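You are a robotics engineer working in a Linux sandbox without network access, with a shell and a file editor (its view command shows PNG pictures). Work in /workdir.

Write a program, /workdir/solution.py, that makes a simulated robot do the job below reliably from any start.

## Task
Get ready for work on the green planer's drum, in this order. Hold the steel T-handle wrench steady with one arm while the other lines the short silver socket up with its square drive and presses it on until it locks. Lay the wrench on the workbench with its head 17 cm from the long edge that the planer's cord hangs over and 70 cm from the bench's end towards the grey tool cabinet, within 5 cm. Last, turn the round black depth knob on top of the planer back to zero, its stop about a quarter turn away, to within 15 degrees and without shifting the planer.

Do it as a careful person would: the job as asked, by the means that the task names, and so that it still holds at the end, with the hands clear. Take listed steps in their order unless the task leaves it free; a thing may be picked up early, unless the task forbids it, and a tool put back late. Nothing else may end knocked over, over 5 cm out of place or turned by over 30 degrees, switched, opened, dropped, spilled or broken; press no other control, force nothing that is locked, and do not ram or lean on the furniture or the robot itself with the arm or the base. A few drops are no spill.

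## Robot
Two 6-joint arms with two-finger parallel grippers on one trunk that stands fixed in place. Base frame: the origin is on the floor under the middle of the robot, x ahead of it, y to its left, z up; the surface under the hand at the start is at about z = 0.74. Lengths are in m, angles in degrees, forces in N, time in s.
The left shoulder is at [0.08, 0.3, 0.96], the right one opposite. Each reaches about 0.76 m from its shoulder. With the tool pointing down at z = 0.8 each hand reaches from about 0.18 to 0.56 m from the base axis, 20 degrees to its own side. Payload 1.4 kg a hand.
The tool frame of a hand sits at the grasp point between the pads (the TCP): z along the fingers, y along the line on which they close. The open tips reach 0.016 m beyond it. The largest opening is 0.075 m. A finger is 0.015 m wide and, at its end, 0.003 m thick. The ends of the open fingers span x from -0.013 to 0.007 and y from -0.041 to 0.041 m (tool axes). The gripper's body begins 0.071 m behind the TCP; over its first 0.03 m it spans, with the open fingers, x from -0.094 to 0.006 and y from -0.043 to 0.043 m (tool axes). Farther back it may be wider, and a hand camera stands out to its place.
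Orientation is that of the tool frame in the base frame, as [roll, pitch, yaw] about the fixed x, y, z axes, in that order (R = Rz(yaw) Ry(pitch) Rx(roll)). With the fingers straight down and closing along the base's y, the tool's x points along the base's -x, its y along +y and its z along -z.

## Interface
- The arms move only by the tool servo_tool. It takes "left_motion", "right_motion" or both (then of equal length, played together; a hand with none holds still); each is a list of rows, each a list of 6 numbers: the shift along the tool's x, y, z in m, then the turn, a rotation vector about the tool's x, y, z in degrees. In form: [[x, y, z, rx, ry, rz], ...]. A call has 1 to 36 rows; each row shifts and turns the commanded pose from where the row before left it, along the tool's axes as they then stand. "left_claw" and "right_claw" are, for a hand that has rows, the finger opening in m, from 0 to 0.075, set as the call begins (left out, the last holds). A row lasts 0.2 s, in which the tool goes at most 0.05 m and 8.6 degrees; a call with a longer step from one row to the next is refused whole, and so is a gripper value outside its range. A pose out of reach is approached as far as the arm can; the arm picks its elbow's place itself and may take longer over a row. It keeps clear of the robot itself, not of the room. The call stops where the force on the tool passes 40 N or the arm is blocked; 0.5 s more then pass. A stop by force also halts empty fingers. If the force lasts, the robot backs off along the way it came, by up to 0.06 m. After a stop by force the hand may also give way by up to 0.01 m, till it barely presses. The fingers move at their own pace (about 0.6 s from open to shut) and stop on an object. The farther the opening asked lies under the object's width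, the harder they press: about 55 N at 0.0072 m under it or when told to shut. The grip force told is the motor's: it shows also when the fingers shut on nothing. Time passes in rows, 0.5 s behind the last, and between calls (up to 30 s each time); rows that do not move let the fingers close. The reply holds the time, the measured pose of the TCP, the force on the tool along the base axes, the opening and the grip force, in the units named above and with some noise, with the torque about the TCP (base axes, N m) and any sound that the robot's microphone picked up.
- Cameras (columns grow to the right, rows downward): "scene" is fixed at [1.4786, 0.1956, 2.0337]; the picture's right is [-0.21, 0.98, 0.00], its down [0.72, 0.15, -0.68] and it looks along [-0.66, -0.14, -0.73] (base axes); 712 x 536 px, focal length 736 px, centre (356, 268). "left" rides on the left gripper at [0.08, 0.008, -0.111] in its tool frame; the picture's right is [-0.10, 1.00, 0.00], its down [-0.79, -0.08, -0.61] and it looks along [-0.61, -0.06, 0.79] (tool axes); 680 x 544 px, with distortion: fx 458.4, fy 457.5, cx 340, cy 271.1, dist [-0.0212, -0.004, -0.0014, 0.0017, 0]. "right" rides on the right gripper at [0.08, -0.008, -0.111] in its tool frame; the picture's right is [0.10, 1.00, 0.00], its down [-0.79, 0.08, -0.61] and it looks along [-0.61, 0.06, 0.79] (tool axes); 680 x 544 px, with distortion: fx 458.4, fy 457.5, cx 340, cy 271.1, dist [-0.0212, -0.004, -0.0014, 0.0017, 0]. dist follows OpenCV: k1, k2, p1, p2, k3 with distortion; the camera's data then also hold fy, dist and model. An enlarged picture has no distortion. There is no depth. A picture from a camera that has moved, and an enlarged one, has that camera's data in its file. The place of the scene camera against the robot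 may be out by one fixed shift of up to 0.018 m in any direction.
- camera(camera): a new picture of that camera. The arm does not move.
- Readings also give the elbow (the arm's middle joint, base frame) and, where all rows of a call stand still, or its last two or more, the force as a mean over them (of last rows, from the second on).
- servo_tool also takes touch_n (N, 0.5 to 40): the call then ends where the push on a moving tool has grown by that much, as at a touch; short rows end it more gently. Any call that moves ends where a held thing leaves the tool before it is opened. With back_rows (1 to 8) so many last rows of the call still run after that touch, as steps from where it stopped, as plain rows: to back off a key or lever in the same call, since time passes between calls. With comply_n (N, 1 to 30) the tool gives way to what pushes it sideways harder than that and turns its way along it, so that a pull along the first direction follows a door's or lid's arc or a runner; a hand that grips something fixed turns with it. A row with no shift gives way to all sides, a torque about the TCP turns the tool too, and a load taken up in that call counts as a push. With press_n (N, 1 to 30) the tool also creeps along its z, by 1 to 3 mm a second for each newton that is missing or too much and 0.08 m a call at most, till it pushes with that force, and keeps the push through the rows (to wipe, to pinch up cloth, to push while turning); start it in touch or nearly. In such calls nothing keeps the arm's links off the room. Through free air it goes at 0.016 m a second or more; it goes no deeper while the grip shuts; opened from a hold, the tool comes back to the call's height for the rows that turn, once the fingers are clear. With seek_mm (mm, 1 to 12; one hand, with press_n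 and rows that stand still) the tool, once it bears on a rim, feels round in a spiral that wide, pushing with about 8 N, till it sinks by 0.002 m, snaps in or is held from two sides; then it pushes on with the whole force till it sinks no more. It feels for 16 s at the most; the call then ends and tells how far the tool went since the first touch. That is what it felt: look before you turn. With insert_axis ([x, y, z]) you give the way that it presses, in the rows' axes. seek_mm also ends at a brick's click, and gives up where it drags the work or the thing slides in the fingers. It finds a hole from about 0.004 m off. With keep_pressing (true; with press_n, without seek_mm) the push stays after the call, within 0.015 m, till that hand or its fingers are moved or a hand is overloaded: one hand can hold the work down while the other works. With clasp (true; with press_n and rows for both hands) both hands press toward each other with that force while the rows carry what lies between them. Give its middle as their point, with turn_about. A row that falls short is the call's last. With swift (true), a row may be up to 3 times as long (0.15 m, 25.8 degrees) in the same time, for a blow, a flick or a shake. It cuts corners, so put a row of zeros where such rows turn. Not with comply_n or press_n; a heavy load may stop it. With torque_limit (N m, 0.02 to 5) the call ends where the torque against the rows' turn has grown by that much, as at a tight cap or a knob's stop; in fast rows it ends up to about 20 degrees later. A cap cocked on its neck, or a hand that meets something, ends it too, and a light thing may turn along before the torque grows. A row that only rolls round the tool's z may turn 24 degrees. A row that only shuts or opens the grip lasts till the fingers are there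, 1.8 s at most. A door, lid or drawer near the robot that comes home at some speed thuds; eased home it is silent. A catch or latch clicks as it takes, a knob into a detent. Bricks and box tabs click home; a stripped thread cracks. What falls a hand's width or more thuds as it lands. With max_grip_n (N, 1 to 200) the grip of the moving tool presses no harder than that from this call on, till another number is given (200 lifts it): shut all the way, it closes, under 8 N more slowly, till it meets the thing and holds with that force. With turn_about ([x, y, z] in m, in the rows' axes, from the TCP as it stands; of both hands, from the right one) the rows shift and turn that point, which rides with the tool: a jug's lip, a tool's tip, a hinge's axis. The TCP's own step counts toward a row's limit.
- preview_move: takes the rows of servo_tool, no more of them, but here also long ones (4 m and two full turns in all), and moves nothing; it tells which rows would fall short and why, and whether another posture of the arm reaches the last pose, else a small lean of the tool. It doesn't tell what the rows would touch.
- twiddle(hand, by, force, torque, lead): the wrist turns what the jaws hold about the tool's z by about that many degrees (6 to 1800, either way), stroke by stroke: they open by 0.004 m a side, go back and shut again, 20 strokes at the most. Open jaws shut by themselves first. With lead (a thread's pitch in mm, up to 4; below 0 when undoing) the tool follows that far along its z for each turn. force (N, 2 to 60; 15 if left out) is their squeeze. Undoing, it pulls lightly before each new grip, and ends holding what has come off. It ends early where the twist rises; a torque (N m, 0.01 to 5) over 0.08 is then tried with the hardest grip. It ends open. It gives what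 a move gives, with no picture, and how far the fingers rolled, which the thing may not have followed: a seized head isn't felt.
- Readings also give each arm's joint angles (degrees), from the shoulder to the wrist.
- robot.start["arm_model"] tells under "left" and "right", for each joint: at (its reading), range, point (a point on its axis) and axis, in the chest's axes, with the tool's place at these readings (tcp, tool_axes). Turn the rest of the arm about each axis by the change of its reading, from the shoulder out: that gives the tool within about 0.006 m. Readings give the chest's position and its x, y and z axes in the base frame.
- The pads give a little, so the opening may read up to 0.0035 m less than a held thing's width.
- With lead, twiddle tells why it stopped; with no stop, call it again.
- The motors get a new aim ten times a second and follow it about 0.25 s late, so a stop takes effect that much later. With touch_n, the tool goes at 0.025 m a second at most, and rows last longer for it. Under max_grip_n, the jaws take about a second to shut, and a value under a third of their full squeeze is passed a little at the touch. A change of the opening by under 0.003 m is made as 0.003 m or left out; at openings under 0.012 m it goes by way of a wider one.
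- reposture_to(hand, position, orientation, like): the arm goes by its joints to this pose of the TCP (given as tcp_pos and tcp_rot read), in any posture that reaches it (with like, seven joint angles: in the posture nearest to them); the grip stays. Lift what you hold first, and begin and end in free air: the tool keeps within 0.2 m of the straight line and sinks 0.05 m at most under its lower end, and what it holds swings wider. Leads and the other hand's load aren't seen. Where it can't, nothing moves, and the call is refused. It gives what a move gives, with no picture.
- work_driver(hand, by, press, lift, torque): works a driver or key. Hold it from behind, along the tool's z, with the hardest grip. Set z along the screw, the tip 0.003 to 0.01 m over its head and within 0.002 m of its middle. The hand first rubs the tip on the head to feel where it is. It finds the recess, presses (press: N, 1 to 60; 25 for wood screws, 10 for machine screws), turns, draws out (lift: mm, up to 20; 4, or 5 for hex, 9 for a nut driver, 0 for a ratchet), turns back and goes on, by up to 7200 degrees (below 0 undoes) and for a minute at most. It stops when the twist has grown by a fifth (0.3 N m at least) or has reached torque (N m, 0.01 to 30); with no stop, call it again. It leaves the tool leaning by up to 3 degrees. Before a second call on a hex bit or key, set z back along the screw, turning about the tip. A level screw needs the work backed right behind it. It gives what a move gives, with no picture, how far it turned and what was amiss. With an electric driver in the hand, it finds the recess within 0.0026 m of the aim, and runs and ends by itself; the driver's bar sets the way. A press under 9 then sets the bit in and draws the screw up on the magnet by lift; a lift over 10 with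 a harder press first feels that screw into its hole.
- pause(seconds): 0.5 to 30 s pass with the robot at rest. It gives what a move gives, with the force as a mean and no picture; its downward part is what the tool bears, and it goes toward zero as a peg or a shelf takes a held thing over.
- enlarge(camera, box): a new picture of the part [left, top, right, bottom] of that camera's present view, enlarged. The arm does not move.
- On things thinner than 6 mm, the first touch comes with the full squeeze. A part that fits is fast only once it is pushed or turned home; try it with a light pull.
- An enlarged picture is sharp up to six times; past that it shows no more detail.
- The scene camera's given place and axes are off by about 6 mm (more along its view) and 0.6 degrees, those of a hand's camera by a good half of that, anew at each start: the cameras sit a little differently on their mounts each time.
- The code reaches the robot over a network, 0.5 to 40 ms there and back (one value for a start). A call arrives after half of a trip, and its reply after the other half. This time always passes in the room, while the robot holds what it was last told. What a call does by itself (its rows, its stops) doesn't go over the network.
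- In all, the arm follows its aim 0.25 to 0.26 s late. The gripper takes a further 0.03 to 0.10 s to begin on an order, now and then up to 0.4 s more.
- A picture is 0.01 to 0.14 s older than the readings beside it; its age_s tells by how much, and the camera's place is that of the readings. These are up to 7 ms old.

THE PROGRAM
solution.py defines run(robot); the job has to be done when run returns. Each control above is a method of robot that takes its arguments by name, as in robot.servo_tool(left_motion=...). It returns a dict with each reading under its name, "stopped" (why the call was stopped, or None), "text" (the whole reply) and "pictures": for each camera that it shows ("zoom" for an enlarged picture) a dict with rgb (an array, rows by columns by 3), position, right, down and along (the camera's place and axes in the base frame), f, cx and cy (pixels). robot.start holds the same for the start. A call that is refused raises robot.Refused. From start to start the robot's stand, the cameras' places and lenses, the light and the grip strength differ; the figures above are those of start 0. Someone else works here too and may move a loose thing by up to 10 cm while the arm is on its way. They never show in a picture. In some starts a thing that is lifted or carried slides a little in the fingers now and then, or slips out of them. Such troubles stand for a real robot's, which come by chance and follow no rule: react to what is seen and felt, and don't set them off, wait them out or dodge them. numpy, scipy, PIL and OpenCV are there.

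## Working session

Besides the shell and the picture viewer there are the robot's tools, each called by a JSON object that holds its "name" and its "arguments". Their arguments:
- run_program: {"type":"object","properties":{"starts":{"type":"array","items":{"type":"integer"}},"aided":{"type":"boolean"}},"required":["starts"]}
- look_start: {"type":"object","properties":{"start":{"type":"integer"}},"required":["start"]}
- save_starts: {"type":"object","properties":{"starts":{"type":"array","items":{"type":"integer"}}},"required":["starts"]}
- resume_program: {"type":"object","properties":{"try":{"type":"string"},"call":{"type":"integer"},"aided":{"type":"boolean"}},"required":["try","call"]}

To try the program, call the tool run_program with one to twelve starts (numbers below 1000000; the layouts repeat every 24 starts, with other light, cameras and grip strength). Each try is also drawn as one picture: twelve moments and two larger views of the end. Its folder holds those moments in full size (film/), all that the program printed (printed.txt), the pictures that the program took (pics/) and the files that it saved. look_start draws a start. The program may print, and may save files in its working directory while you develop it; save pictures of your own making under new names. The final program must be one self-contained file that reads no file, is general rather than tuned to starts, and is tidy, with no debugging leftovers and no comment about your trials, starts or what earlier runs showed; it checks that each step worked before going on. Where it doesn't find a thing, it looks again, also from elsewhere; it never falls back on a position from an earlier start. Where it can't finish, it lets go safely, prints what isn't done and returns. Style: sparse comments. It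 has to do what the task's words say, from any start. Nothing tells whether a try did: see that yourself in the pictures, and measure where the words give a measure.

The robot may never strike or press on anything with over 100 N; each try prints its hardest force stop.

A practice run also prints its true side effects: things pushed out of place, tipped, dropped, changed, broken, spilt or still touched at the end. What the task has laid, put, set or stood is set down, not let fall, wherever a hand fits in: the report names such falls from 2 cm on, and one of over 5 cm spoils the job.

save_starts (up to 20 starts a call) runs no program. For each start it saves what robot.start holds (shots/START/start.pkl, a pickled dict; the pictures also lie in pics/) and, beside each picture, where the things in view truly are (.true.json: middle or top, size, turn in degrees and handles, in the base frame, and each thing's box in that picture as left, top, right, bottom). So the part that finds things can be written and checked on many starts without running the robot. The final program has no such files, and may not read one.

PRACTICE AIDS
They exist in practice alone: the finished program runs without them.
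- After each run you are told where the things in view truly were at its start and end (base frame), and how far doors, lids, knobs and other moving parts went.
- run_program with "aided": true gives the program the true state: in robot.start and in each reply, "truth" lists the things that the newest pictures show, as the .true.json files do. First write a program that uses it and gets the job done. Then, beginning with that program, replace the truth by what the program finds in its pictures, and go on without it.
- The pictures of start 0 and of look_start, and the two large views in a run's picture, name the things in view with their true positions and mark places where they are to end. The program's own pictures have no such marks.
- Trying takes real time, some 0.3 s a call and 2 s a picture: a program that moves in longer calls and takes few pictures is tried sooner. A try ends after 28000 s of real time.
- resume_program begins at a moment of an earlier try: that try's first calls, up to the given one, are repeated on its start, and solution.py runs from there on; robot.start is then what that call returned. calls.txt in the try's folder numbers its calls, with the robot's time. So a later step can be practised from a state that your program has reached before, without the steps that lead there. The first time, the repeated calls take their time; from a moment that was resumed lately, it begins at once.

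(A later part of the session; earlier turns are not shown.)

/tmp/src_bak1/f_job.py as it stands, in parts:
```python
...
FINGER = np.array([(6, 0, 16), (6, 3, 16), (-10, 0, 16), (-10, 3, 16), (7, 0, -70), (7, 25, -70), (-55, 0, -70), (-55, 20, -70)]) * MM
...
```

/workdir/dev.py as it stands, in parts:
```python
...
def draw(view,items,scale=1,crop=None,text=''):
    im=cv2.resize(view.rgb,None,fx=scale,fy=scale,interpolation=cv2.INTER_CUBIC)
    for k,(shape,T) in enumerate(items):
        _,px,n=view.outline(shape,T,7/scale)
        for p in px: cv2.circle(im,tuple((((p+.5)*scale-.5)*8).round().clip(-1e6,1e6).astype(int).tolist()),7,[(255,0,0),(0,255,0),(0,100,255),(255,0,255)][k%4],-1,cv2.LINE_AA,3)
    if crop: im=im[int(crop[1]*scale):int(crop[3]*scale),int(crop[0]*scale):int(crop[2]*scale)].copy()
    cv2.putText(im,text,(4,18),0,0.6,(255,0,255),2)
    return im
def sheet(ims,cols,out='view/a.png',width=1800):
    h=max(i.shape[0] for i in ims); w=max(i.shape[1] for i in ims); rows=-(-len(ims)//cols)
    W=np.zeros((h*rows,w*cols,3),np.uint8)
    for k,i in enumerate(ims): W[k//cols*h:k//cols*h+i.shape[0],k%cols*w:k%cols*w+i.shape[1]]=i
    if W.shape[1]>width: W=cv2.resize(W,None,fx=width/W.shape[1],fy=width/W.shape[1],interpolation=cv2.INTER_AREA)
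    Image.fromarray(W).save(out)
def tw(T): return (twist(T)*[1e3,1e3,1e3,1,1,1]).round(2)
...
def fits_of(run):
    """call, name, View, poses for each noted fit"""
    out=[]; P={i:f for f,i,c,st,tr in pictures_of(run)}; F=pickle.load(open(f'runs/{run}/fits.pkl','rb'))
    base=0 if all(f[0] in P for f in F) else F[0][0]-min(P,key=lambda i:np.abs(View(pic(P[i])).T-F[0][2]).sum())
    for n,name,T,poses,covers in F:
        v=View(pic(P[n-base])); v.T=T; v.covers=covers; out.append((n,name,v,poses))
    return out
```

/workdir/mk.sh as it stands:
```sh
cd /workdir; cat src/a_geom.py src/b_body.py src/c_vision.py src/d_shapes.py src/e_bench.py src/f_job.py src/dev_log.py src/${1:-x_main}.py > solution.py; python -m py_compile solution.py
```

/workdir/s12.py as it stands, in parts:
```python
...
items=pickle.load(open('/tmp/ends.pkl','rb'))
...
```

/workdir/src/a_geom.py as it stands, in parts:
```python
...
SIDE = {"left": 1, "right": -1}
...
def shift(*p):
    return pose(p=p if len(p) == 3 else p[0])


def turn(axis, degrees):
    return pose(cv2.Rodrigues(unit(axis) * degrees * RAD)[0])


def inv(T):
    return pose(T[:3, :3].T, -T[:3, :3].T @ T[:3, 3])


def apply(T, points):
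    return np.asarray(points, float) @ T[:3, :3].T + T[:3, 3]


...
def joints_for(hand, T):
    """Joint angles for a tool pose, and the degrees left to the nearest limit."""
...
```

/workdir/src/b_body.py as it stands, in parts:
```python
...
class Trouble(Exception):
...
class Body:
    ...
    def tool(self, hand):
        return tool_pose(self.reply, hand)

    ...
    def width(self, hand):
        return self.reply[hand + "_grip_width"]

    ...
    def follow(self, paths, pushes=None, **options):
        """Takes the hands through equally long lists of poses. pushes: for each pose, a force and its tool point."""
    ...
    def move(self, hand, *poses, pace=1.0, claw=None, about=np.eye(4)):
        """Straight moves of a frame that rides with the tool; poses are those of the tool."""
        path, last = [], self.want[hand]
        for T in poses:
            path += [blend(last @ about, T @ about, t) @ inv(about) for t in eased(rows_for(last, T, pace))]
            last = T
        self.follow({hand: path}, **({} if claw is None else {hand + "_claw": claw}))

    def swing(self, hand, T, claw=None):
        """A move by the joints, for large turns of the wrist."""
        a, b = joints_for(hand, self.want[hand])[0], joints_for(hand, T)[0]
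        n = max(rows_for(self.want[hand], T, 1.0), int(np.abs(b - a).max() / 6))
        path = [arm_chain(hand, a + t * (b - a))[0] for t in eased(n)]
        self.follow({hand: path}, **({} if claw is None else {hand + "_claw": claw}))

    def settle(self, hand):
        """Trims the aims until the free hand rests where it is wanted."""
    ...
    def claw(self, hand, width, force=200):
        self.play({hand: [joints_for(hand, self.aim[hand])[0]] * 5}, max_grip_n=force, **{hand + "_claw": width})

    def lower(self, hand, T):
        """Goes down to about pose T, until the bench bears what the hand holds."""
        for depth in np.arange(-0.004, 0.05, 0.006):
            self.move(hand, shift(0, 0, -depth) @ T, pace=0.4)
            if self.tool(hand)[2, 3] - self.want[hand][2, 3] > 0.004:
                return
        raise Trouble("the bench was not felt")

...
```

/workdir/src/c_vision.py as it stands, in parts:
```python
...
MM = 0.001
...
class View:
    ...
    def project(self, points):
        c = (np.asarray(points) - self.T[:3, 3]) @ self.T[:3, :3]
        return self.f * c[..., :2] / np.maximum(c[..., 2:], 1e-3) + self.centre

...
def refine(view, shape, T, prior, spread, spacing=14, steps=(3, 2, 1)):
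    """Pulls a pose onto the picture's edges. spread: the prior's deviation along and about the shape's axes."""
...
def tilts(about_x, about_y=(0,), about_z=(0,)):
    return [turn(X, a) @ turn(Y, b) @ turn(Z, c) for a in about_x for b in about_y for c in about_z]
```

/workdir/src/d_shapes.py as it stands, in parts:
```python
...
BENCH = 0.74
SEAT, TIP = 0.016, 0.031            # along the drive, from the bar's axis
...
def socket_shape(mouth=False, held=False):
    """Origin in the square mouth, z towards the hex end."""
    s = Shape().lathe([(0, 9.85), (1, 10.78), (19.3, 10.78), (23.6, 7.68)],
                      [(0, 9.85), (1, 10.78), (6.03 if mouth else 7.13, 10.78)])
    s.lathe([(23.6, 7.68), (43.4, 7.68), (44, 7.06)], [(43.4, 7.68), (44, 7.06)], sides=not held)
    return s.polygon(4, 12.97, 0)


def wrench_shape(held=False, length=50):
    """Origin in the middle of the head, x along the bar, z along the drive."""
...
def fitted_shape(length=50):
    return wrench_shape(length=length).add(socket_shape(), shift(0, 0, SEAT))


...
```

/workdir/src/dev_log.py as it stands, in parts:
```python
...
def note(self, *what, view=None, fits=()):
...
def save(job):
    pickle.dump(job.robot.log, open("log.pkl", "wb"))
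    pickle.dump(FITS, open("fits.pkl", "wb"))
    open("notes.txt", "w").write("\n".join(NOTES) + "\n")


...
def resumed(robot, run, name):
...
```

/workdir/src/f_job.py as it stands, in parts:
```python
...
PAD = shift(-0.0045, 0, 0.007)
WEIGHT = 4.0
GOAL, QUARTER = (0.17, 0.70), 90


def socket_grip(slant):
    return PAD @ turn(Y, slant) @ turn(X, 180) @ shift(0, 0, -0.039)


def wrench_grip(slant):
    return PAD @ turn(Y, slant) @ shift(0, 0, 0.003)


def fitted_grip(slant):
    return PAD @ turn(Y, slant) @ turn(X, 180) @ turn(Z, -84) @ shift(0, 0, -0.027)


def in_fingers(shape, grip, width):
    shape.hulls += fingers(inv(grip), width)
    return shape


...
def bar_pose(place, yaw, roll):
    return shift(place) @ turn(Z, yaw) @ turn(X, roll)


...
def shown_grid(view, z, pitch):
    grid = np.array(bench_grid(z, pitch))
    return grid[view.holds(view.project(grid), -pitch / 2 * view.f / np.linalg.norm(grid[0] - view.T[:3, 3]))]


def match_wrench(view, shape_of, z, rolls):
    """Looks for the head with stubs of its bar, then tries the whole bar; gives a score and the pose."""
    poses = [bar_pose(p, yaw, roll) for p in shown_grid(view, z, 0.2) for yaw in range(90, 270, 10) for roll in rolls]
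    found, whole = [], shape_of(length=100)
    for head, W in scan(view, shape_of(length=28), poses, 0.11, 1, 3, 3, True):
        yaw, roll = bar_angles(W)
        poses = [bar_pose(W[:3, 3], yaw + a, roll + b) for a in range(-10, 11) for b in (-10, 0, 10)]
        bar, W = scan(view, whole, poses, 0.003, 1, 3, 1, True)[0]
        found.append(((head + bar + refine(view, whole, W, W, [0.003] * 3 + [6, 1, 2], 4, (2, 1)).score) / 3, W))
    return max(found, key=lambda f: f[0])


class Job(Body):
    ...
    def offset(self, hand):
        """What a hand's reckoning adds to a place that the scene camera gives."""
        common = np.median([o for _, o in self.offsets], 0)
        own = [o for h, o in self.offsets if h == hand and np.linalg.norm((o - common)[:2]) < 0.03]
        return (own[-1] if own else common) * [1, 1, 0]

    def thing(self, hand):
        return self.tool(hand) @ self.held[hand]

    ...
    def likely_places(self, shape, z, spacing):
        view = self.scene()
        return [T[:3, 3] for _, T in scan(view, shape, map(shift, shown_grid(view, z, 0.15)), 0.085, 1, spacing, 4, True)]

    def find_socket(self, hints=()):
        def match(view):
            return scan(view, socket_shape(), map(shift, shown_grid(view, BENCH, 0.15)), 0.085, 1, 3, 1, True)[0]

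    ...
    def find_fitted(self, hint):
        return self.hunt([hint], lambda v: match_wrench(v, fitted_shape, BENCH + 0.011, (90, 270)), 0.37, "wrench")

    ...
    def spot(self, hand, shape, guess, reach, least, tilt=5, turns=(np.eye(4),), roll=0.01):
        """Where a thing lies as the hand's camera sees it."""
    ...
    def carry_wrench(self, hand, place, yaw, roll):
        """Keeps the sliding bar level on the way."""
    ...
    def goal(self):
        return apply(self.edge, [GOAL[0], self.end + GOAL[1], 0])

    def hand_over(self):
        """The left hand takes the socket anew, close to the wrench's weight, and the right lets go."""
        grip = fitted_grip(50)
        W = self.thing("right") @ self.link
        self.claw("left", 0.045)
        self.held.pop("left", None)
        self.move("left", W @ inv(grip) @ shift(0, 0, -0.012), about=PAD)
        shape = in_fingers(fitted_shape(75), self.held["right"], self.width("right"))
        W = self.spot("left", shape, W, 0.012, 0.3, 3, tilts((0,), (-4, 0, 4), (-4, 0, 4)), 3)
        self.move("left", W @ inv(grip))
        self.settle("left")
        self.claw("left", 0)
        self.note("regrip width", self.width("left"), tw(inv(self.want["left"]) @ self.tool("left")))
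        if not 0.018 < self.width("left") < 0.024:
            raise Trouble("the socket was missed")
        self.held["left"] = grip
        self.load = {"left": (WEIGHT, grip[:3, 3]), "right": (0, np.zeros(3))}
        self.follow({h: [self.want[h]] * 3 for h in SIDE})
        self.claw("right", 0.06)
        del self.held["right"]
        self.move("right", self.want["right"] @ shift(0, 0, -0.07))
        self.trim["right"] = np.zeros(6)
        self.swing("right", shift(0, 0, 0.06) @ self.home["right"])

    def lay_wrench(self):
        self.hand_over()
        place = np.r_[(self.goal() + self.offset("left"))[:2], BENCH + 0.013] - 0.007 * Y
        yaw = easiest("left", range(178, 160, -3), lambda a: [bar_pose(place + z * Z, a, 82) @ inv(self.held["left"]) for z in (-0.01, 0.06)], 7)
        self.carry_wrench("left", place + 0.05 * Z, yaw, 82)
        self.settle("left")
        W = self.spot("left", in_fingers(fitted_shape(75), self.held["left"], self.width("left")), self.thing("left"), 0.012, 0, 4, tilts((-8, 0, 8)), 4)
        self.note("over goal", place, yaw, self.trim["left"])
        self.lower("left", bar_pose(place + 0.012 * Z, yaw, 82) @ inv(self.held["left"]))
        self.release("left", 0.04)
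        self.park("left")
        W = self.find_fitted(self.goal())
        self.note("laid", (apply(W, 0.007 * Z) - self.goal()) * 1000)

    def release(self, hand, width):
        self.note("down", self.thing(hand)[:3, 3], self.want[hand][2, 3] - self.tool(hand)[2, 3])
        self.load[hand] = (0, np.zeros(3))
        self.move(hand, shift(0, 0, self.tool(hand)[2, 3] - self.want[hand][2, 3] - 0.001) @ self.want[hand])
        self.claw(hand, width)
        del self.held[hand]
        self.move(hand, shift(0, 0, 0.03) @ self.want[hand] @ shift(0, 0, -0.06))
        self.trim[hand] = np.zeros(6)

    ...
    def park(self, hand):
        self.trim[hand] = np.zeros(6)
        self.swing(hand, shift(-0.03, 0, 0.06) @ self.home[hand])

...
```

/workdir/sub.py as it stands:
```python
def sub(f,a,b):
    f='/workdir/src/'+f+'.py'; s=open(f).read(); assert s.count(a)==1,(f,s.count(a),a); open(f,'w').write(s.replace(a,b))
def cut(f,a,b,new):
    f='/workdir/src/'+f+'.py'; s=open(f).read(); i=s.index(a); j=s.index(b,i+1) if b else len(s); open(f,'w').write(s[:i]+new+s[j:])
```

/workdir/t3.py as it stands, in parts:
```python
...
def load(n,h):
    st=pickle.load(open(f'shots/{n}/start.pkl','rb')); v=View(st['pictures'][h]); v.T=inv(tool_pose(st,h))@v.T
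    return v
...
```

```bash
cd /workdir && cat > u8.py <<'EOF'
import pickle,sys,numpy as np
for r,calls in (('029_start37',(56,68,77)),('027_start24',(80,)),('030_start101',(69,70))):
    log=pickle.load(open(f'runs/{r}/log.pkl','rb'))
    for i in calls: print(r,i,{k:(len(v) if 'motion' in k else v) for k,v in log[i][1].items()},log[i][2]['text'][:0],[l for l in log[i][2]['text'].split('\n') if 'hear' in l or 'sound' in l])
log=pickle.load(open(f'runs/029_start37/log.pkl','rb'))
for i,(n,kw,o) in enumerate(log):
    t={x['name']:x for x in o.get('truth') or []}
    if 55<i<90 and 'sliding t-handle' in t and 'ten millimetre socket' in t:
        a,b=t['sliding t-handle'],t['ten millimetre socket']; print(i,n,a['centre'],a['tilt'],a['yaw'],b['centre'],b['tilt'],b['yaw'],np.linalg.norm(np.subtract(a['centre'],b['centre'])).round(4))
EOF
python u8.py; sed -n '60,82p' runs/029_start37/calls.txt | cut -c1-150; ls runs/029_start37/fit_0[67]*
```

```text
029_start37 56 {'left_motion': 8, 'right_motion': 8}  ['heard: snap']
029_start37 68 {'right_motion': 9}  ['heard: pop']
029_start37 77 {'left_motion': 5, 'max_grip_n': 200, 'left_claw': 0.04}  ['heard: snap']
027_start24 80 {'left_motion': 6}  ['heard: pop']
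030_start101 69 {'left_motion': 6}  ['heard: pop']
030_start101 70 {'left_motion': 5, 'max_grip_n': 200, 'left_claw': 0.04}  ['heard: snap']
56 servo_tool [0.475, 0.048, 0.943] 92 -10.0 [0.48, 0.078, 0.942] 90 175.0 0.0304
57 servo_tool [0.475, 0.047, 0.943] 92 -10.0 [0.48, 0.077, 0.943] 91 -167.0 0.0304
58 servo_tool [0.476, 0.047, 0.946] 92 -10.0 [0.481, 0.077, 0.945] 92 -152.0 0.0304
59 servo_tool [0.476, 0.047, 0.946] 92 -10.0 [0.481, 0.077, 0.945] 92 -152.0 0.0304
60 servo_tool [0.476, 0.047, 0.944] 92 -10.0 [0.481, 0.077, 0.943] 92 -141.0 0.0304
61 servo_tool [0.476, 0.047, 0.944] 92 -10.0 [0.481, 0.077, 0.943] 92 -141.0 0.0304
62 enlarge [0.476, 0.047, 0.944] 92 -10.0 [0.481, 0.077, 0.943] 92 -141.0 0.0304
63 servo_tool [0.476, 0.047, 0.944] 92 -10.0 [0.481, 0.077, 0.942] 92 -140.0 0.0305
64 servo_tool [0.476, 0.047, 0.944] 92 -10.0 [0.481, 0.077, 0.942] 92 -140.0 0.0305
65 servo_tool [0.476, 0.047, 0.944] 92 -10.0 [0.481, 0.077, 0.942] 92 -140.0 0.0305
66 servo_tool [0.476, 0.047, 0.944] 92 -10.0 [0.481, 0.076, 0.943] 92 -137.0 0.0294
67 servo_tool [0.476, 0.047, 0.944] 92 -10.0 [0.481, 0.077, 0.943] 92 -138.0 0.0304
68 servo_tool [0.476, 0.047, 0.944] 92 -10.0 [0.481, 0.077, 0.943] 92 -137.0 0.0304
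69 servo_tool [0.476, 0.047, 0.944] 92 -10.0 [0.482, 0.077, 0.943] 92 -135.0 0.0306
70 servo_tool [0.37, 0.013, 0.795] 81 -9.0 [0.375, 0.043, 0.8] 82 98.0 0.0308
71 servo_tool [0.367, 0.013, 0.793] 81 -9.0 [0.372, 0.043, 0.798] 82 100.0 0.0308
72 enlarge [0.367, 0.013, 0.793] 81 -9.0 [0.372, 0.043, 0.798] 82 100.0 0.0308
73 servo_tool [0.366, 0.014, 0.76] 81 -9.0 [0.371, 0.043, 0.765] 81 100.0 0.0298
74 servo_tool [0.366, 0.014, 0.755] 81 -9.0 [0.371, 0.043, 0.759] 81 99.0 0.0297
75 servo_tool [0.367, 0.01, 0.754] 82 -9.0 [0.372, 0.04, 0.758] 83 99.0 0.0307
76 servo_tool [0.367, 0.011, 0.754] 83 -9.0 [0.372, 0.04, 0.757] 83 99.0 0.0296
77 servo_tool [0.366, 0.011, 0.751] 90 -9.0 [0.371, 0.041, 0.751] 90 -10.0 0.0304
78 servo_tool [0.366, 0.011, 0.751] 90 -9.0 [0.371, 0.041, 0.751] 90 -10.0 0.0304
79 servo_tool [0.366, 0.011, 0.751] 90 -9.0 [0.371, 0.041, 0.751] 90 -10.0 0.0304
80 enlarge [0.366, 0.011, 0.751] 90 -9.0 [0.371, 0.041, 0.751] 90 -10.0 0.0304
81 camera [0.366, 0.011, 0.751] 90 -9.0 [0.371, 0.041, 0.751] 90 -10.0 0.0304
82 enlarge [0.366, 0.011, 0.751] 90 -9.0 [0.371, 0.041, 0.751] 90 -10.0 0.0304
83 enlarge [0.366, 0.011, 0.751] 90 -9.0 [0.371, 0.041, 0.751] 90 -10.0 0.0304
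84 servo_tool [0.366, 0.011, 0.751] 90 -9.0 [0.371, 0.041, 0.751] 90 -10.0 0.0304
85 enlarge [0.366, 0.011, 0.751] 90 -9.0 [0.371, 0.041, 0.751] 90 -10.0 0.0304
86 servo_tool [0.366, 0.011, 0.751] 90 -9.0 [0.371, 0.041, 0.751] 90 -10.0 0.0304
87 enlarge [0.366, 0.011, 0.751] 90 -9.0 [0.371, 0.041, 0.751] 90 -10.0 0.0304
88 servo_tool [0.366, 0.011, 0.751] 90 -9.0 [0.371, 0.041, 0.751] 90 -10.0 0.0304
89 servo_tool [0.366, 0.011, 0.751] 90 -9.0 [0.371, 0.041, 0.751] 90 -10.0 0.0304
60 127.1 s servo_tool
61 129.8 s servo_tool
62 129.8 s enlarge
63 132.5 s servo_tool
64 134.4 s servo_tool
65 136.1 s servo_tool
66 137.7 s servo_tool
67 139.4 s servo_tool
68 141.7 s servo_tool
69 147.7 s servo_tool
70 151.4 s servo_tool
71 153.5 s servo_tool
72 153.5 s enlarge
73 156.6 s servo_tool
74 158.3 s servo_tool
75 160.1 s servo_tool
76 161.6 s servo_tool
77 163.3 s servo_tool
78 165.8 s servo_tool
79 170.7 s servo_tool
80 170.7 s enlarge
81 174.2 s camera
82 174.2 s enlarge
runs/029_start37/fit_062_39.jpg
runs/029_start37/fit_072_42.jpg
```

```bash
cd /workdir && export OMP_NUM_THREADS=1 && cat > u9.py <<'EOF'
exec(open('dev.py').read()); exec(open('src/f_job.py').read())
ims=[]
for r in ('029_start37','030_start6161','030_start555','029_start41','030_start808','030_start2002'):
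    F=[f for f in fits_of(r) if f[1]=='spot']
    log=open(f'runs/{r}/notes.txt').read().split('\n'); n=[int(l.split()[0]) for l in log if 'over goal' in l][0]
    n,_,v,(W,)=[f for f in F if f[0]==n][0]
    s=pickle.load(open(f'runs/{r}/state_laid.pkl','rb'))
    g=fitted_grip(50)
    a=refine(v,wrench_shape(length=75),W,W,[.002]*3+[3,3,3],8,(2,1)); S=W@shift(0,0,SEAT); b=refine(v,socket_shape(),S,S,[.002]*3+[3,3,.1],8,(2,1))
    print(r,a.score,b.score,tw(inv(a.T)@b.T))
    c=v.project(apply(W,[0,0,.016])).astype(int)
    ims.append(draw(v,[],2,(max(c[0]-150,0),max(c[1]-150,0),c[0]+150,c[1]+150),r))
sheet(ims,3)
for r in ('027_start24','029_start37','029_start41'):
    log=pickle.load(open(f'runs/{r}/log.pkl','rb'))
    t={x['name']:x for n,kw,o in log for x in o.get('truth') or []}
    print(r,t['sliding t-handle'],t['ten millimetre socket'],t['t-handle bar']['centre'])
EOF
python u9.py
```

```text
029_start37 0.5893692431613676 0.6486254540200797 [-0.59 -1.34 15.11  0.12  0.9  -1.48]
030_start6161 0.6123123562975706 0.6118283476822762 [-0.16 -0.69 15.15  0.08  0.05 -0.6 ]
030_start555 0.711489078936257 0.6832594251735842 [-0.34 -0.41 15.16 -0.11  0.52 -1.36]
029_start41 0.6282914790498813 0.6383339925546271 [ 0.11 -0.16 15.15  0.08 -0.06 -1.74]
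030_start808 0.6774456422969621 0.6357576616251565 [-0.39 -0.22 15.17 -0.26  0.76 -2.06]
030_start2002 0.669531060365165 0.6702420164132311 [ 0.15 -0.41 15.17 -0.23 -0.17 -0.02]
027_start24 {'name': 'sliding t-handle', 'centre': [0.424, -0.005, 0.751], 'size': [0.022, 0.022, 0.048], 'yaw': -9.0, 'tilt': 90, 'foot_top_z': [0.74, 0.762]} {'name': 'ten millimetre socket', 'centre': [0.428, 0.029, 0.751], 'size': [0.022, 0.022, 0.044], 'yaw': -30.0, 'tilt': 91, 'foot_top_z': [0.739, 0.762]} [0.422, -0.011, 0.751]
029_start37 {'name': 'sliding t-handle', 'centre': [0.366, 0.011, 0.751], 'size': [0.022, 0.022, 0.048], 'yaw': -9.0, 'tilt': 90, 'foot_top_z': [0.74, 0.762]} {'name': 'ten millimetre socket', 'centre': [0.371, 0.041, 0.751], 'size': [0.022, 0.022, 0.044], 'yaw': -10.0, 'tilt': 90, 'foot_top_z': [0.74, 0.762]} [0.363, 0.005, 0.751]
029_start41 {'name': 'sliding t-handle', 'centre': [0.378, 0.029, 0.751], 'size': [0.022, 0.022, 0.048], 'yaw': -6.0, 'tilt': 90, 'foot_top_z': [0.74, 0.762]} {'name': 'ten millimetre socket', 'centre': [0.381, 0.059, 0.751], 'size': [0.022, 0.022, 0.044], 'yaw': -5.0, 'tilt': 90, 'foot_top_z': [0.74, 0.762]} [0.375, 0.022, 0.751]
```

View /workdir/view/a.png

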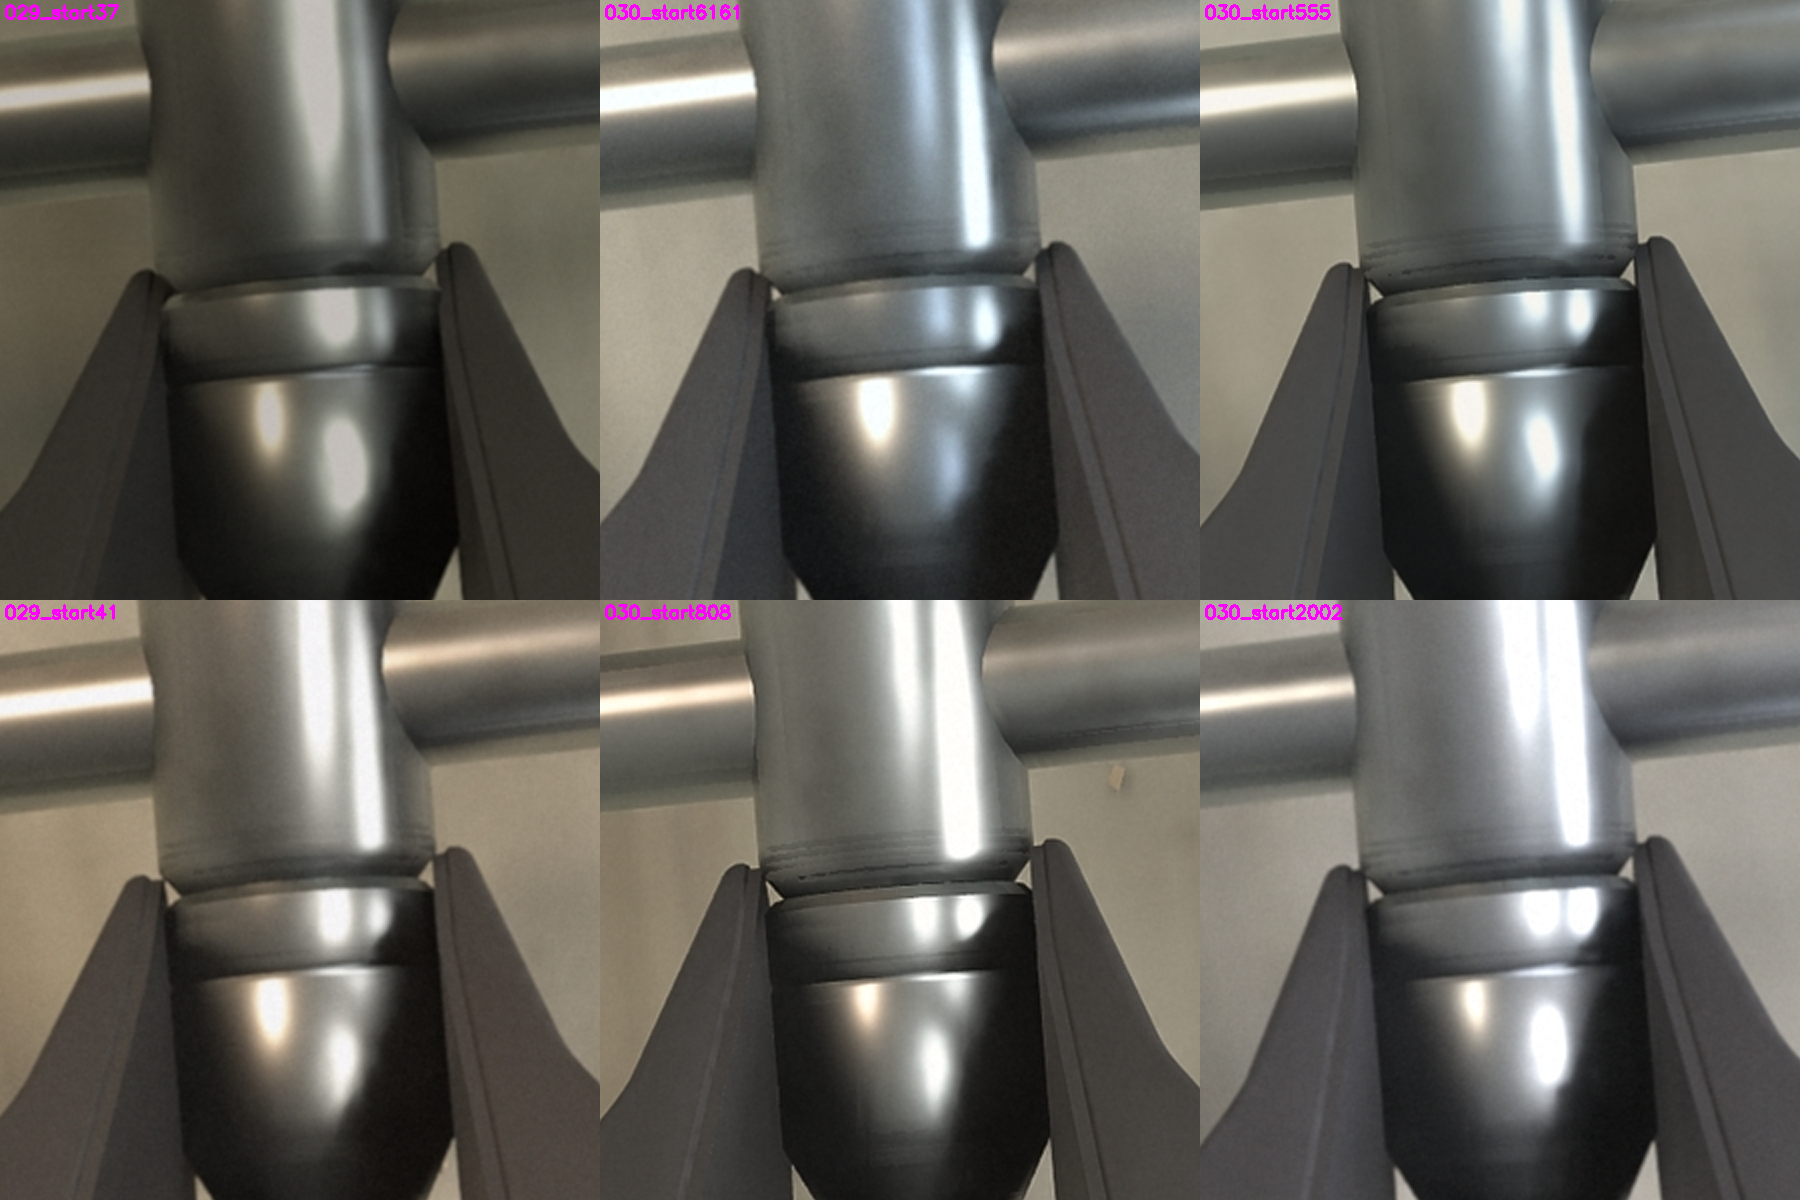

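```bash
cd /workdir && export OMP_NUM_THREADS=1 && cat > m3.py <<'EOF'
exec(open('dev.py').read()); exec(open('src/f_job.py').read())
def bar_grip(along,lean,side):
    # wrench frame in the tool: bar along tool x, drive along tool +y
    return PAD@turn(Y,-lean)@turn(X,-90+side)@shift(-along,0,0)
W=bar_pose(np.array([.42,-.02,.751]),172,90); T=W@inv(bar_grip(.027,30,0)); print(T)
T=W@inv(bar_grip(.027,30,10)); print(T)
goals=[(.42,-.027),(.435,-.04),(.42,.023),(.37,.023),(.355,.04)]
for along in (.027,-.024):
  for lean in (0,10,20,30,40):
    for side in (-10,0,10,18):
        row=[]
        for g in goals:
            row.append(max((min(joints_for('left',bar_pose(np.r_[g,z],yaw,84)@inv(bar_grip(along,lean,side)))[1] for z in (.741,.82)),yaw) for yaw in (170,175,180,185)))
        print(along,lean,side,np.array(row).round(0).ravel())
EOF
python m3.py
```

```text
[[-0.86  0.14 -0.5   0.39]
 [ 0.12  0.99  0.07 -0.02]
 [ 0.5   0.   -0.87  0.76]
 [ 0.    0.    0.    1.  ]]
[[-0.87  0.14 -0.47  0.39]
 [ 0.03  0.98  0.22 -0.02]
 [ 0.49  0.17 -0.85  0.76]
 [ 0.    0.    0.    1.  ]]
0.027 0 -10 [ 25. 185.  19. 185.  32. 185.  38. 185.  41. 185.]
0.027 0 0 [ 10. 170. -12. 170.  21. 170.  28. 170.  32. 170.]
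0.027 0 10 [-18. 170. -37. 170.  10. 170.  18. 170.  23. 170.]
0.027 0 18 [-41. 170. -60. 170.  -2. 170.   9. 170.  14. 170.]
0.027 10 -10 [  9. 185. -13. 185.  18. 185.  27. 185.  31. 185.]
0.027 10 0 [-25. 185. -44. 185.   4. 185.  16. 185.  20. 185.]
0.027 10 10 [-54. 170. -73. 170. -20. 170.   4. 170.  10. 170.]
0.027 10 18 [-75. 170. -94. 170. -39. 170.  -6. 170.   2. 170.]
0.027 20 -10 [-26. 185. -45. 185.   0. 185.  15. 185.  20. 185.]
0.027 20 0 [-55. 185. -74. 185. -28. 185.   3. 185.   9. 185.]
0.027 20 10 [ -84.  185. -104.  185.  -55.  185.  -13.  185.   -2.  185.]
0.027 20 18 [-106.  170. -125.  170.  -72.  170.  -36.  170.  -13.  170.]
0.027 30 -10 [-59. 185. -79. 185. -37. 185.   1. 185.   7. 185.]
0.027 30 0 [ -84.  185. -103.  185.  -58.  185.  -13.  185.   -3.  185.]
0.027 30 10 [-109.  185. -129.  185.  -81.  185.  -40.  185.  -16.  185.]
0.027 30 18 [-129.  185. -149.  185. -100.  185.  -59.  185.  -37.  185.]
0.027 40 -10 [ -92.  185. -112.  185.  -70.  185.  -25.  185.   -8.  185.]
0.027 40 0 [-112.  185. -131.  185.  -87.  185.  -43.  185.  -19.  185.]
0.027 40 10 [-132.  185. -151.  185. -105.  185.  -63.  185.  -41.  185.]
0.027 40 18 [-148.  185. -168.  185. -120.  185.  -79.  185.  -57.  185.]
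-0.024 0 -10 [  9. 185. -21. 185.  22. 185.  32. 185.  36. 185.]
-0.024 0 0 [-30. 185. -49. 185.   5. 185.  19. 185.  24. 170.]
-0.024 0 10 [-57. 170. -76. 170. -23. 170.   8. 170.  15. 170.]
-0.024 0 18 [-79. 170. -98. 170. -43. 170.  -7. 170.   5. 170.]
-0.024 10 -10 [-32. 185. -52. 185.  -7. 185.  18. 185.  23. 185.]
-0.024 10 0 [-61. 185. -80. 185. -34. 185.   4. 185.  12. 185.]
-0.024 10 10 [ -93.  185. -112.  185.  -63.  185.  -24.  185.   -3.  185.]
-0.024 10 18 [-115.  170. -134.  170.  -81.  170.  -46.  170.  -24.  170.]
-0.024 20 -10 [-66. 185. -85. 185. -44. 185.   1. 185.   9. 185.]
-0.024 20 0 [ -93.  185. -113.  185.  -68.  185.  -26.  185.   -4.  185.]
-0.024 20 10 [-121.  185. -141.  185.  -93.  185.  -53.  185.  -31.  185.]
-0.024 20 18 [-144.  185. -163.  185. -114.  185.  -74.  185.  -53.  185.]
-0.024 30 -10 [-101.  185. -121.  185.  -80.  185.  -35.  185.  -12.  185.]
-0.024 30 0 [-124.  185. -143.  185. -100.  185.  -57.  185.  -36.  185.]
-0.024 30 10 [-148.  185. -167.  185. -122.  185.  -79.  185.  -58.  185.]
-0.024 30 18 [-167.  185. -186.  185. -139.  185.  -98.  185.  -76.  185.]
-0.024 40 -10 [-135.  185. -154.  185. -115.  185.  -69.  185.  -49.  185.]
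-0.024 40 0 [-153.  185. -173.  185. -131.  185.  -86.  185.  -65.  185.]
-0.024 40 10 [-172.  185. -192.  185. -148.  185. -104.  185.  -83.  185.]
-0.024 40 18 [-188.  185. -207.  185. -162.  185. -119.  185.  -97.  185.]
```

```bash
cd /workdir && export OMP_NUM_THREADS=1 && cat > m3.py <<'EOF'
exec(open('dev.py').read()); exec(open('src/f_job.py').read())
from scipy.spatial import cKDTree
def bar_grip(along,lean,side):
    return PAD@turn(Y,lean)@turn(X,-90-side)@shift(-along,0,0)
rng=np.random.default_rng(0)
def cloud(T,width):
    w=rng.dirichlet(np.ones(len(FINGER))*.12,15000)
    return np.vstack([apply(T,(w@FINGER*MM+width/2*Y)*[1,s,1]) for s in (1,-1)])
right=cKDTree(cloud(inv(wrench_grip(25)),.0208))
goals=[(.42,-.027),(.435,-.04),(.42,.023),(.355,.04)]
for along in (.022,.026,.03,-.022,-.026):
  for lean in (0,15,30):
    for side in (0,8):
        row=[]; G=bar_grip(along,lean,side)
        for g in goals:
            row.append(min(joints_for('left',bar_pose(np.r_[g,z],174,84)@inv(G))[1] for z in (.741,.82)))
        P=np.vstack([cloud(inv(G),w) for w in (.012,.028)])
        head=(np.hypot(P[:,0],P[:,1])-.0108)[P[:,2]>-.018].min()
        low=apply(bar_pose(np.array([0,0,.0108]),174,84),P)[:,2].min()
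        print(along,lean,side,np.array(row).round(0),'right finger %.1f head %.1f bench %.1f'%(right.query(P)[0].min()*1e3,head*1e3,low*1e3))
EOF
python m3.py
```

```text
0.022 0 0 [  7. -17.  19.  31.] right finger 0.1 head 0.1 bench 1.6
0.022 0 8 [20. 12. 27. 38.] right finger 0.1 head -1.4 bench 2.5
0.022 15 0 [34. 29. 41. 48.] right finger 0.1 head 2.8 bench -0.1
0.022 15 8 [43. 40. 49. 56.] right finger 0.1 head 2.1 bench 0.8
0.022 30 0 [55. 53. 63. 54.] right finger 0.1 head 4.1 bench -1.1
0.022 30 8 [64. 62. 63. 47.] right finger 0.0 head 3.9 bench -0.2
0.026 0 0 [  9. -14.  20.  31.] right finger 0.0 head 3.4 bench 1.6
0.026 0 8 [21. 13. 28. 38.] right finger 0.0 head 1.8 bench 2.5
0.026 15 0 [34. 30. 42. 48.] right finger 0.1 head 6.6 bench -0.1
0.026 15 8 [44. 40. 50. 56.] right finger 0.1 head 5.7 bench 0.8
0.026 30 0 [56. 53. 63. 53.] right finger 0.1 head 8.1 bench -1.1
0.026 30 8 [65. 62. 62. 47.] right finger 1.1 head 7.8 bench -0.2
0.03 0 0 [ 10. -10.  21.  31.] right finger 0.1 head 6.6 bench 1.6
0.03 0 8 [22. 15. 29. 39.] right finger 0.1 head 5.1 bench 2.5
0.03 15 0 [35. 31. 42. 48.] right finger 0.1 head 10.3 bench -0.1
0.03 15 8 [44. 41. 50. 56.] right finger 0.1 head 9.5 bench 0.8
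0.03 30 0 [56. 53. 63. 52.] right finger 2.6 head 12.0 bench -1.1
0.03 30 8 [65. 62. 61. 46.] right finger 4.4 head 11.8 bench -0.2
-0.022 0 0 [-32. -52.   5.  25.] right finger 2.5 head 2.7 bench 1.6
-0.022 0 8 [-14. -33.  17.  32.] right finger 2.9 head 2.7 bench 2.5
-0.022 15 0 [26. 11. 36. 45.] right finger 0.0 head 2.0 bench -0.1
-0.022 15 8 [37. 30. 44. 52.] right finger 0.1 head 1.1 bench 0.8
-0.022 30 0 [52. 48. 60. 62.] right finger 0.0 head -0.2 bench -1.1
-0.022 30 8 [61. 57. 67. 56.] right finger 0.1 head -1.9 bench -0.2
-0.026 0 0 [-35. -55.   1.  24.] right finger 6.3 head 6.7 bench 1.6
-0.026 0 8 [-17. -37.  15.  31.] right finger 6.9 head 6.7 bench 2.5
-0.026 15 0 [25.  6. 35. 44.] right finger 1.2 head 5.8 bench -0.1
-0.026 15 8 [36. 28. 43. 52.] right finger 2.6 head 5.0 bench 0.8
-0.026 30 0 [52. 47. 60. 63.] right finger 0.1 head 3.2 bench -1.1
-0.026 30 8 [60. 57. 67. 57.] right finger 0.1 head 1.4 bench -0.2
```

```bash
cd /workdir && export OMP_NUM_THREADS=1 && cat > m4.py <<'EOF'
exec(open('m3.py').read().split('rng=')[0])
G=bar_grip(.032,30,4)
for p in ((.47,.04,.96),(.47,.04,.9),(.44,.04,.9),(.44,.02,.88),(.42,.04,.88)):
    W=bar_pose(np.array(p),172,90); T=W@inv(G)
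    print(p,[joints_for('left',U)[1].round(0) for U in (T,T@shift(0,0,-.05),shift(0,.08,0)@T@shift(0,0,-.07))],joints_for('left',T)[0],joints_for('right',W@inv(wrench_grip(25))))
W=bar_pose(np.array((.47,.04,.96)),172,90)
for roll in (-40,0,50): print(joints_for('left',W@shift(0,0,SEAT)@turn(Z,90+roll)@inv(socket_grip(40))),joints_for('left',W@shift(0,0,SEAT)@turn(Z,90+roll)@inv(socket_grip(58))))
EOF
python m4.py; cat src/x_res.py | head -30
```

```text
(0.47, 0.04, 0.96) [np.float64(43.0), np.float64(34.0), np.float64(34.0)] [-35.79  21.56  84.66  45.21 -10.35 -26.22] (array([ 26.  ,  36.51, 124.48, -70.99, -31.  ,  90.  ]), np.float64(17.00708792666876))
(0.47, 0.04, 0.9) [np.float64(56.0), np.float64(48.0), np.float64(48.0)] [-35.79  23.64  95.55  32.24 -10.35 -26.22] (array([ 26.  ,  48.83, 122.83, -81.66, -31.  ,  90.  ]), np.float64(6.337205570981027))
(0.44, 0.04, 0.9) [np.float64(57.0), np.float64(49.0), np.float64(48.0)] [-38.43  18.73 102.33  30.82 -11.6  -28.58] (array([ 28.09,  46.72, 129.81, -86.53, -28.91,  90.  ]), np.float64(1.4687170116929593))
(0.44, 0.02, 0.88) [np.float64(60.0), np.float64(52.0), np.float64(52.0)] [-40.71  22.84 101.35  28.13 -12.67 -30.65] (array([ 25.21,  50.86, 130.73, -91.59, -31.79,  90.  ]), np.float64(-3.5904154177733716))
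(0.42, 0.04, 0.88) [np.float64(62.0), np.float64(53.0), np.float64(52.0)] [-40.38  17.13 109.26  25.86 -12.52 -30.35] (array([ 29.66,  50.45, 132.84, -93.29, -27.34,  90.  ]), np.float64(-5.2901892934463035))
(array([ -6.09,  23.18, 109.6 ,   9.03,  51.21, -87.66]), np.float64(30.33751270014713)) (array([-11.14,  13.8 , 114.36,  10.4 ,  29.95, -92.77]), np.float64(25.225718429794625))
(array([ -6.31,  41.85,  71.39,  68.77,  49.97, -87.38]), np.float64(19.229505949439712)) (array([-10.56,  39.6 ,  64.9 ,  73.89,  31.96, -93.02]), np.float64(14.108603451890758))
(array([ -6.52,  79.69,  13.75, 137.66,  48.86, -88.56]), np.float64(-84.33912566053851)) (array([-10.1 ,  77.31,  13.75, 138.06,  33.6 , -91.62]), np.float64(-123.26127923451051))



def look(b, cam, points, margin):
    if cam == 'scene':
        p = b.robot.start['pictures']['scene']
        C = frame(p['position'], p['along'], np.array(p['right']))
    else:
        p = b.robot.start['pictures'][cam]
        C = b.tool(cam) @ MOUNT[cam]
    c = apply(inv(C), points)
    px = p['f'] * c[:, :2] / c[:, 2:] + [p['cx'], p['cy']]
    r = margin * p['f'] / c[:, 2:]
    lo, hi = (px - r).min(0), (px + r).max(0)
    H, W = p['rgb'].shape[:2]
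    half = max((hi - lo)[0] / 2, (hi - lo)[1] / 2 * W / H, W / 12) * np.array([1, H / W])
    mid = np.clip((lo + hi) / 2, half, [W, H] - half)
    return View(b.robot.enlarge(camera=cam, box=[int(x) for x in np.r_[mid - half, mid + half].round()])['pictures']['zoom'])


def find(v, shape, T0, reach, turns, spread, k=4):
    c = scan(v, shape, [T0 @ t for t in turns], reach, k, 3 * k, 8)
    return max([refine(v, shape, T, pose(T0[:3, :3], T[:3, 3]), spread, steps=(k, 2, 1), spacing=3 * k) for s, T in c], key=lambda f: f.score)


def tw(T): return (twist(T) * [1e3, 1e3, 1e3, 1, 1, 1]).round(2)


def dither(b, h, aim, size=2.5, n=20):
    q = joints_for(h, aim)[0]
```

```bash
cd /workdir && cat > /tmp/e4.py <<'EOF'
exec(open('/workdir/sub.py').read())
cut('f_job','def fitted_grip(slant):','def in_fingers','''def bar_grip(along):
    return PAD @ shift(0, 0, 0.001) @ turn(Y, 30) @ turn(X, -94) @ shift(-along, 0, 0)


''')
cut('f_job','    def hand_over(self):','    def release(self','''    def hand_over(self):
        """The left hand leaves the socket and takes the bar by the head, so that the lock bears no weight."""
        grip = bar_grip(ALONG)
        W = self.thing("right") @ self.link
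        self.claw("left", 0.045)
        self.held.pop("left", None)
        self.move("left", shift(0.03 * W[:3, 2]) @ self.want["left"] @ shift(0, 0, -0.04))
        self.trim["left"] = np.zeros(6)
        self.swing("left", shift(0.07 * W[:3, 2]) @ W @ inv(grip) @ shift(0, 0, -0.07), claw=0.03)
        self.move("left", W @ inv(grip) @ shift(0, 0, -0.045))
        shape = in_fingers(fitted_shape(75), self.held["right"], self.width("right"))
        for reach, back in ((0.025, 0.02), (0.012, 0)):
            W = self.spot("left", shape, W, reach, 0.3, 3, tilts((0,), (-4, 0, 4), (-4, 0, 4)), 3)
            self.move("left", W @ inv(grip) @ shift(0, 0, -back))
            self.settle("left")
        self.claw("left", 0)
        self.note("regrip width", self.width("left"), tw(inv(self.want["left"]) @ self.tool("left")), self.heard)
        if not 0.009 < self.width("left") < 0.015:
            raise Trouble("the bar was missed")
        self.held["left"] = grip
        self.load = {"left": (WEIGHT, grip[:3, 3]), "right": (0, np.zeros(3))}
        self.follow({h: [self.want[h]] * 3 for h in SIDE})
        self.claw("right", 0.04)
        del self.held["right"]
        self.move("right", self.want["right"] @ shift(0, 0, -0.07))
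        self.park("right")

    def lay_wrench(self):
        self.hand_over()
        place = np.r_[(self.goal() + self.offset("left"))[:2], BENCH + 0.013] - 0.007 * Y
        yaw = 176
        self.carry_wrench("left", place + 0.05 * Z, yaw, 84)
        self.settle("left")
        W = self.spot("left", in_fingers(fitted_shape(75), self.held["left"], self.width("left")), self.thing("left"), 0.012, 0, 4, tilts((-8, 0, 8), (-10, -5, 0, 5, 10)), 4)
        self.note("over goal", place, yaw, self.trim["left"])
        self.lower("left", bar_pose(place + 0.012 * Z, yaw, 84) @ inv(self.held["left"]))
        self.release("left", 0.026)
        self.park("left")
        W = self.find_fitted(self.goal())
        self.note("laid", (apply(W, 0.007 * Z) - self.goal()) * 1000, self.heard)

''')
sub('f_job','WEIGHT = 4.0\n','WEIGHT = 4.0\nALONG = 0.034\n')
sub('f_job','shown_grid(view, z, 0.2) for yaw in range(90, 270, 10)','shown_grid(view, z, 0.2) for yaw in range(90, 270, 10)')
sub('f_job','poses, 0.11, 1, 3, 3, True)','poses, 0.145, 1, 3, 3, True)')
sub('f_job','shown_grid(view, z, 0.15)), 0.085,','shown_grid(view, z, 0.15)), 0.11,')
sub('f_job','shown_grid(view, BENCH, 0.15)), 0.085,','shown_grid(view, BENCH, 0.15)), 0.11,')
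EOF
python /tmp/e4.py; cat > src/x_res.py <<'EOF'


def run(robot):
    job = resumed(robot, "029_start37", "fitted")
    try:
        job.lay_wrench()
    except Trouble as e:
        print("TROUBLE", e)
        job.note("TROUBLE", e)
    finally:
        save(job)
EOF
sh mk.sh x_res; cat > tr.py <<'EOF'
import pickle,sys,numpy as np
log=pickle.load(open(f'runs/{sys.argv[1]}/log.pkl','rb')); lo=int(sys.argv[2]) if len(sys.argv)>2 else 0; hi=int(sys.argv[3]) if len(sys.argv)>3 else 999
for i,(n,kw,o) in enumerate(log):
    t={x['name']:x for x in o.get('truth') or []}
    if lo<=i<=hi and n!='enlarge':
        a,b,c=t.get('sliding t-handle'),t.get('ten millimetre socket'),t.get('t-handle bar')
        print(i,o.get('time_s'),[k[0] for k in kw if 'motion' in k],a and (a['centre'],a['tilt']),c and (c['axis'],c['now']),b and (b['centre'],b['tilt']),o.get('heard') or '',o.get('stopped') or '')
EOF
```

```text
(no output)
```

{"name": "resume_program", "arguments": {"try": "029_start37", "call": 59, "aided": true}}

```text
start 37: the program ran to its end; ended at 179 s after 25 calls; force stops 0; side effects: none; picture: runs/031_start37/film.png
truly, at the start (base frame, m): sliding t-handle middle [0.493, -0.107, 0.781], turned -45.0 degrees; workbench middle top [0.5, 0.08, 0.74], turned -90.0 degrees; planer depth knob middle [0.583, 0.272, 0.814], turned to 90.0 degrees (shut 0.0, open 240.0); ten millimetre socket middle [0.42, -0.25, 0.762], turned -90.0 degrees; try square middle [0.331, 0.434, 0.744], turned 48.0 degrees; planer front shoe middle [0.583, 0.278, 0.744], slid to 0.0007 (shut 0.0, open 0.002); electric planer middle [0.575, 0.408, 0.813], turned -89.0 degrees; t-handle bar middle [0.493, -0.104, 0.788], slid to -0.0 (shut 0.115, open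 -0.111); steel parts dish middle [0.5, -0.1, 0.761], turned -90.0 degrees; wax tin lid middle [0.5, -0.6, 0.767], turned -90.0 degrees; wax tin middle [0.5, -0.6, 0.755], turned -90.0 degrees; clamp bolt middle [0.648, 0.099, 0.745], turned -64.0 degrees
truly, at the end (base frame, m): sliding t-handle middle [0.368, 0.018, 0.751], turned -5.0 degrees; workbench middle top [0.5, 0.08, 0.74], turned -90.0 degrees; planer depth knob middle [0.583, 0.272, 0.814], turned to 89.9 degrees (shut 0.0, open 240.0); try square middle [0.332, 0.435, 0.744], turned 48.0 degrees; planer front shoe middle [0.583, 0.278, 0.744], slid to 0.0007 (shut 0.0, open 0.002); electric planer middle [0.575, 0.408, 0.813], turned -89.0 degrees; ten millimetre socket middle [0.371, 0.048, 0.751], turned -5.0 degrees; steel parts dish middle [0.5, -0.1, 0.761], turned -90.0 degrees; t-handle bar middle [0.365, 0.011, 0.751], slid to -0.0004 (shut 0.115, open -0.111); clamp bolt middle [0.648, 0.099, 0.745], turned -64.0 degrees; wax tin lid middle [0.5, -0.6, 0.767], turned -90.0 degrees; wax tin middle [0.5, -0.6, 0.755], turned -90.0 degrees
truly, parts that move: planer depth knob turns from 0 (shut) to 240 (open) degrees: 90 at the start, 89.9 to 90 on the way, 89.9 at the end; planer front shoe slides from 0 (shut) to 2 (open) mm: 0.7 at the start, 0.7 to 0.7 on the way, 0.7 at the end; t-handle bar slides from 115 (shut) to -111 (open) mm: -0 at the start, -0.4 to -0 on the way, -0.4 at the end
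```

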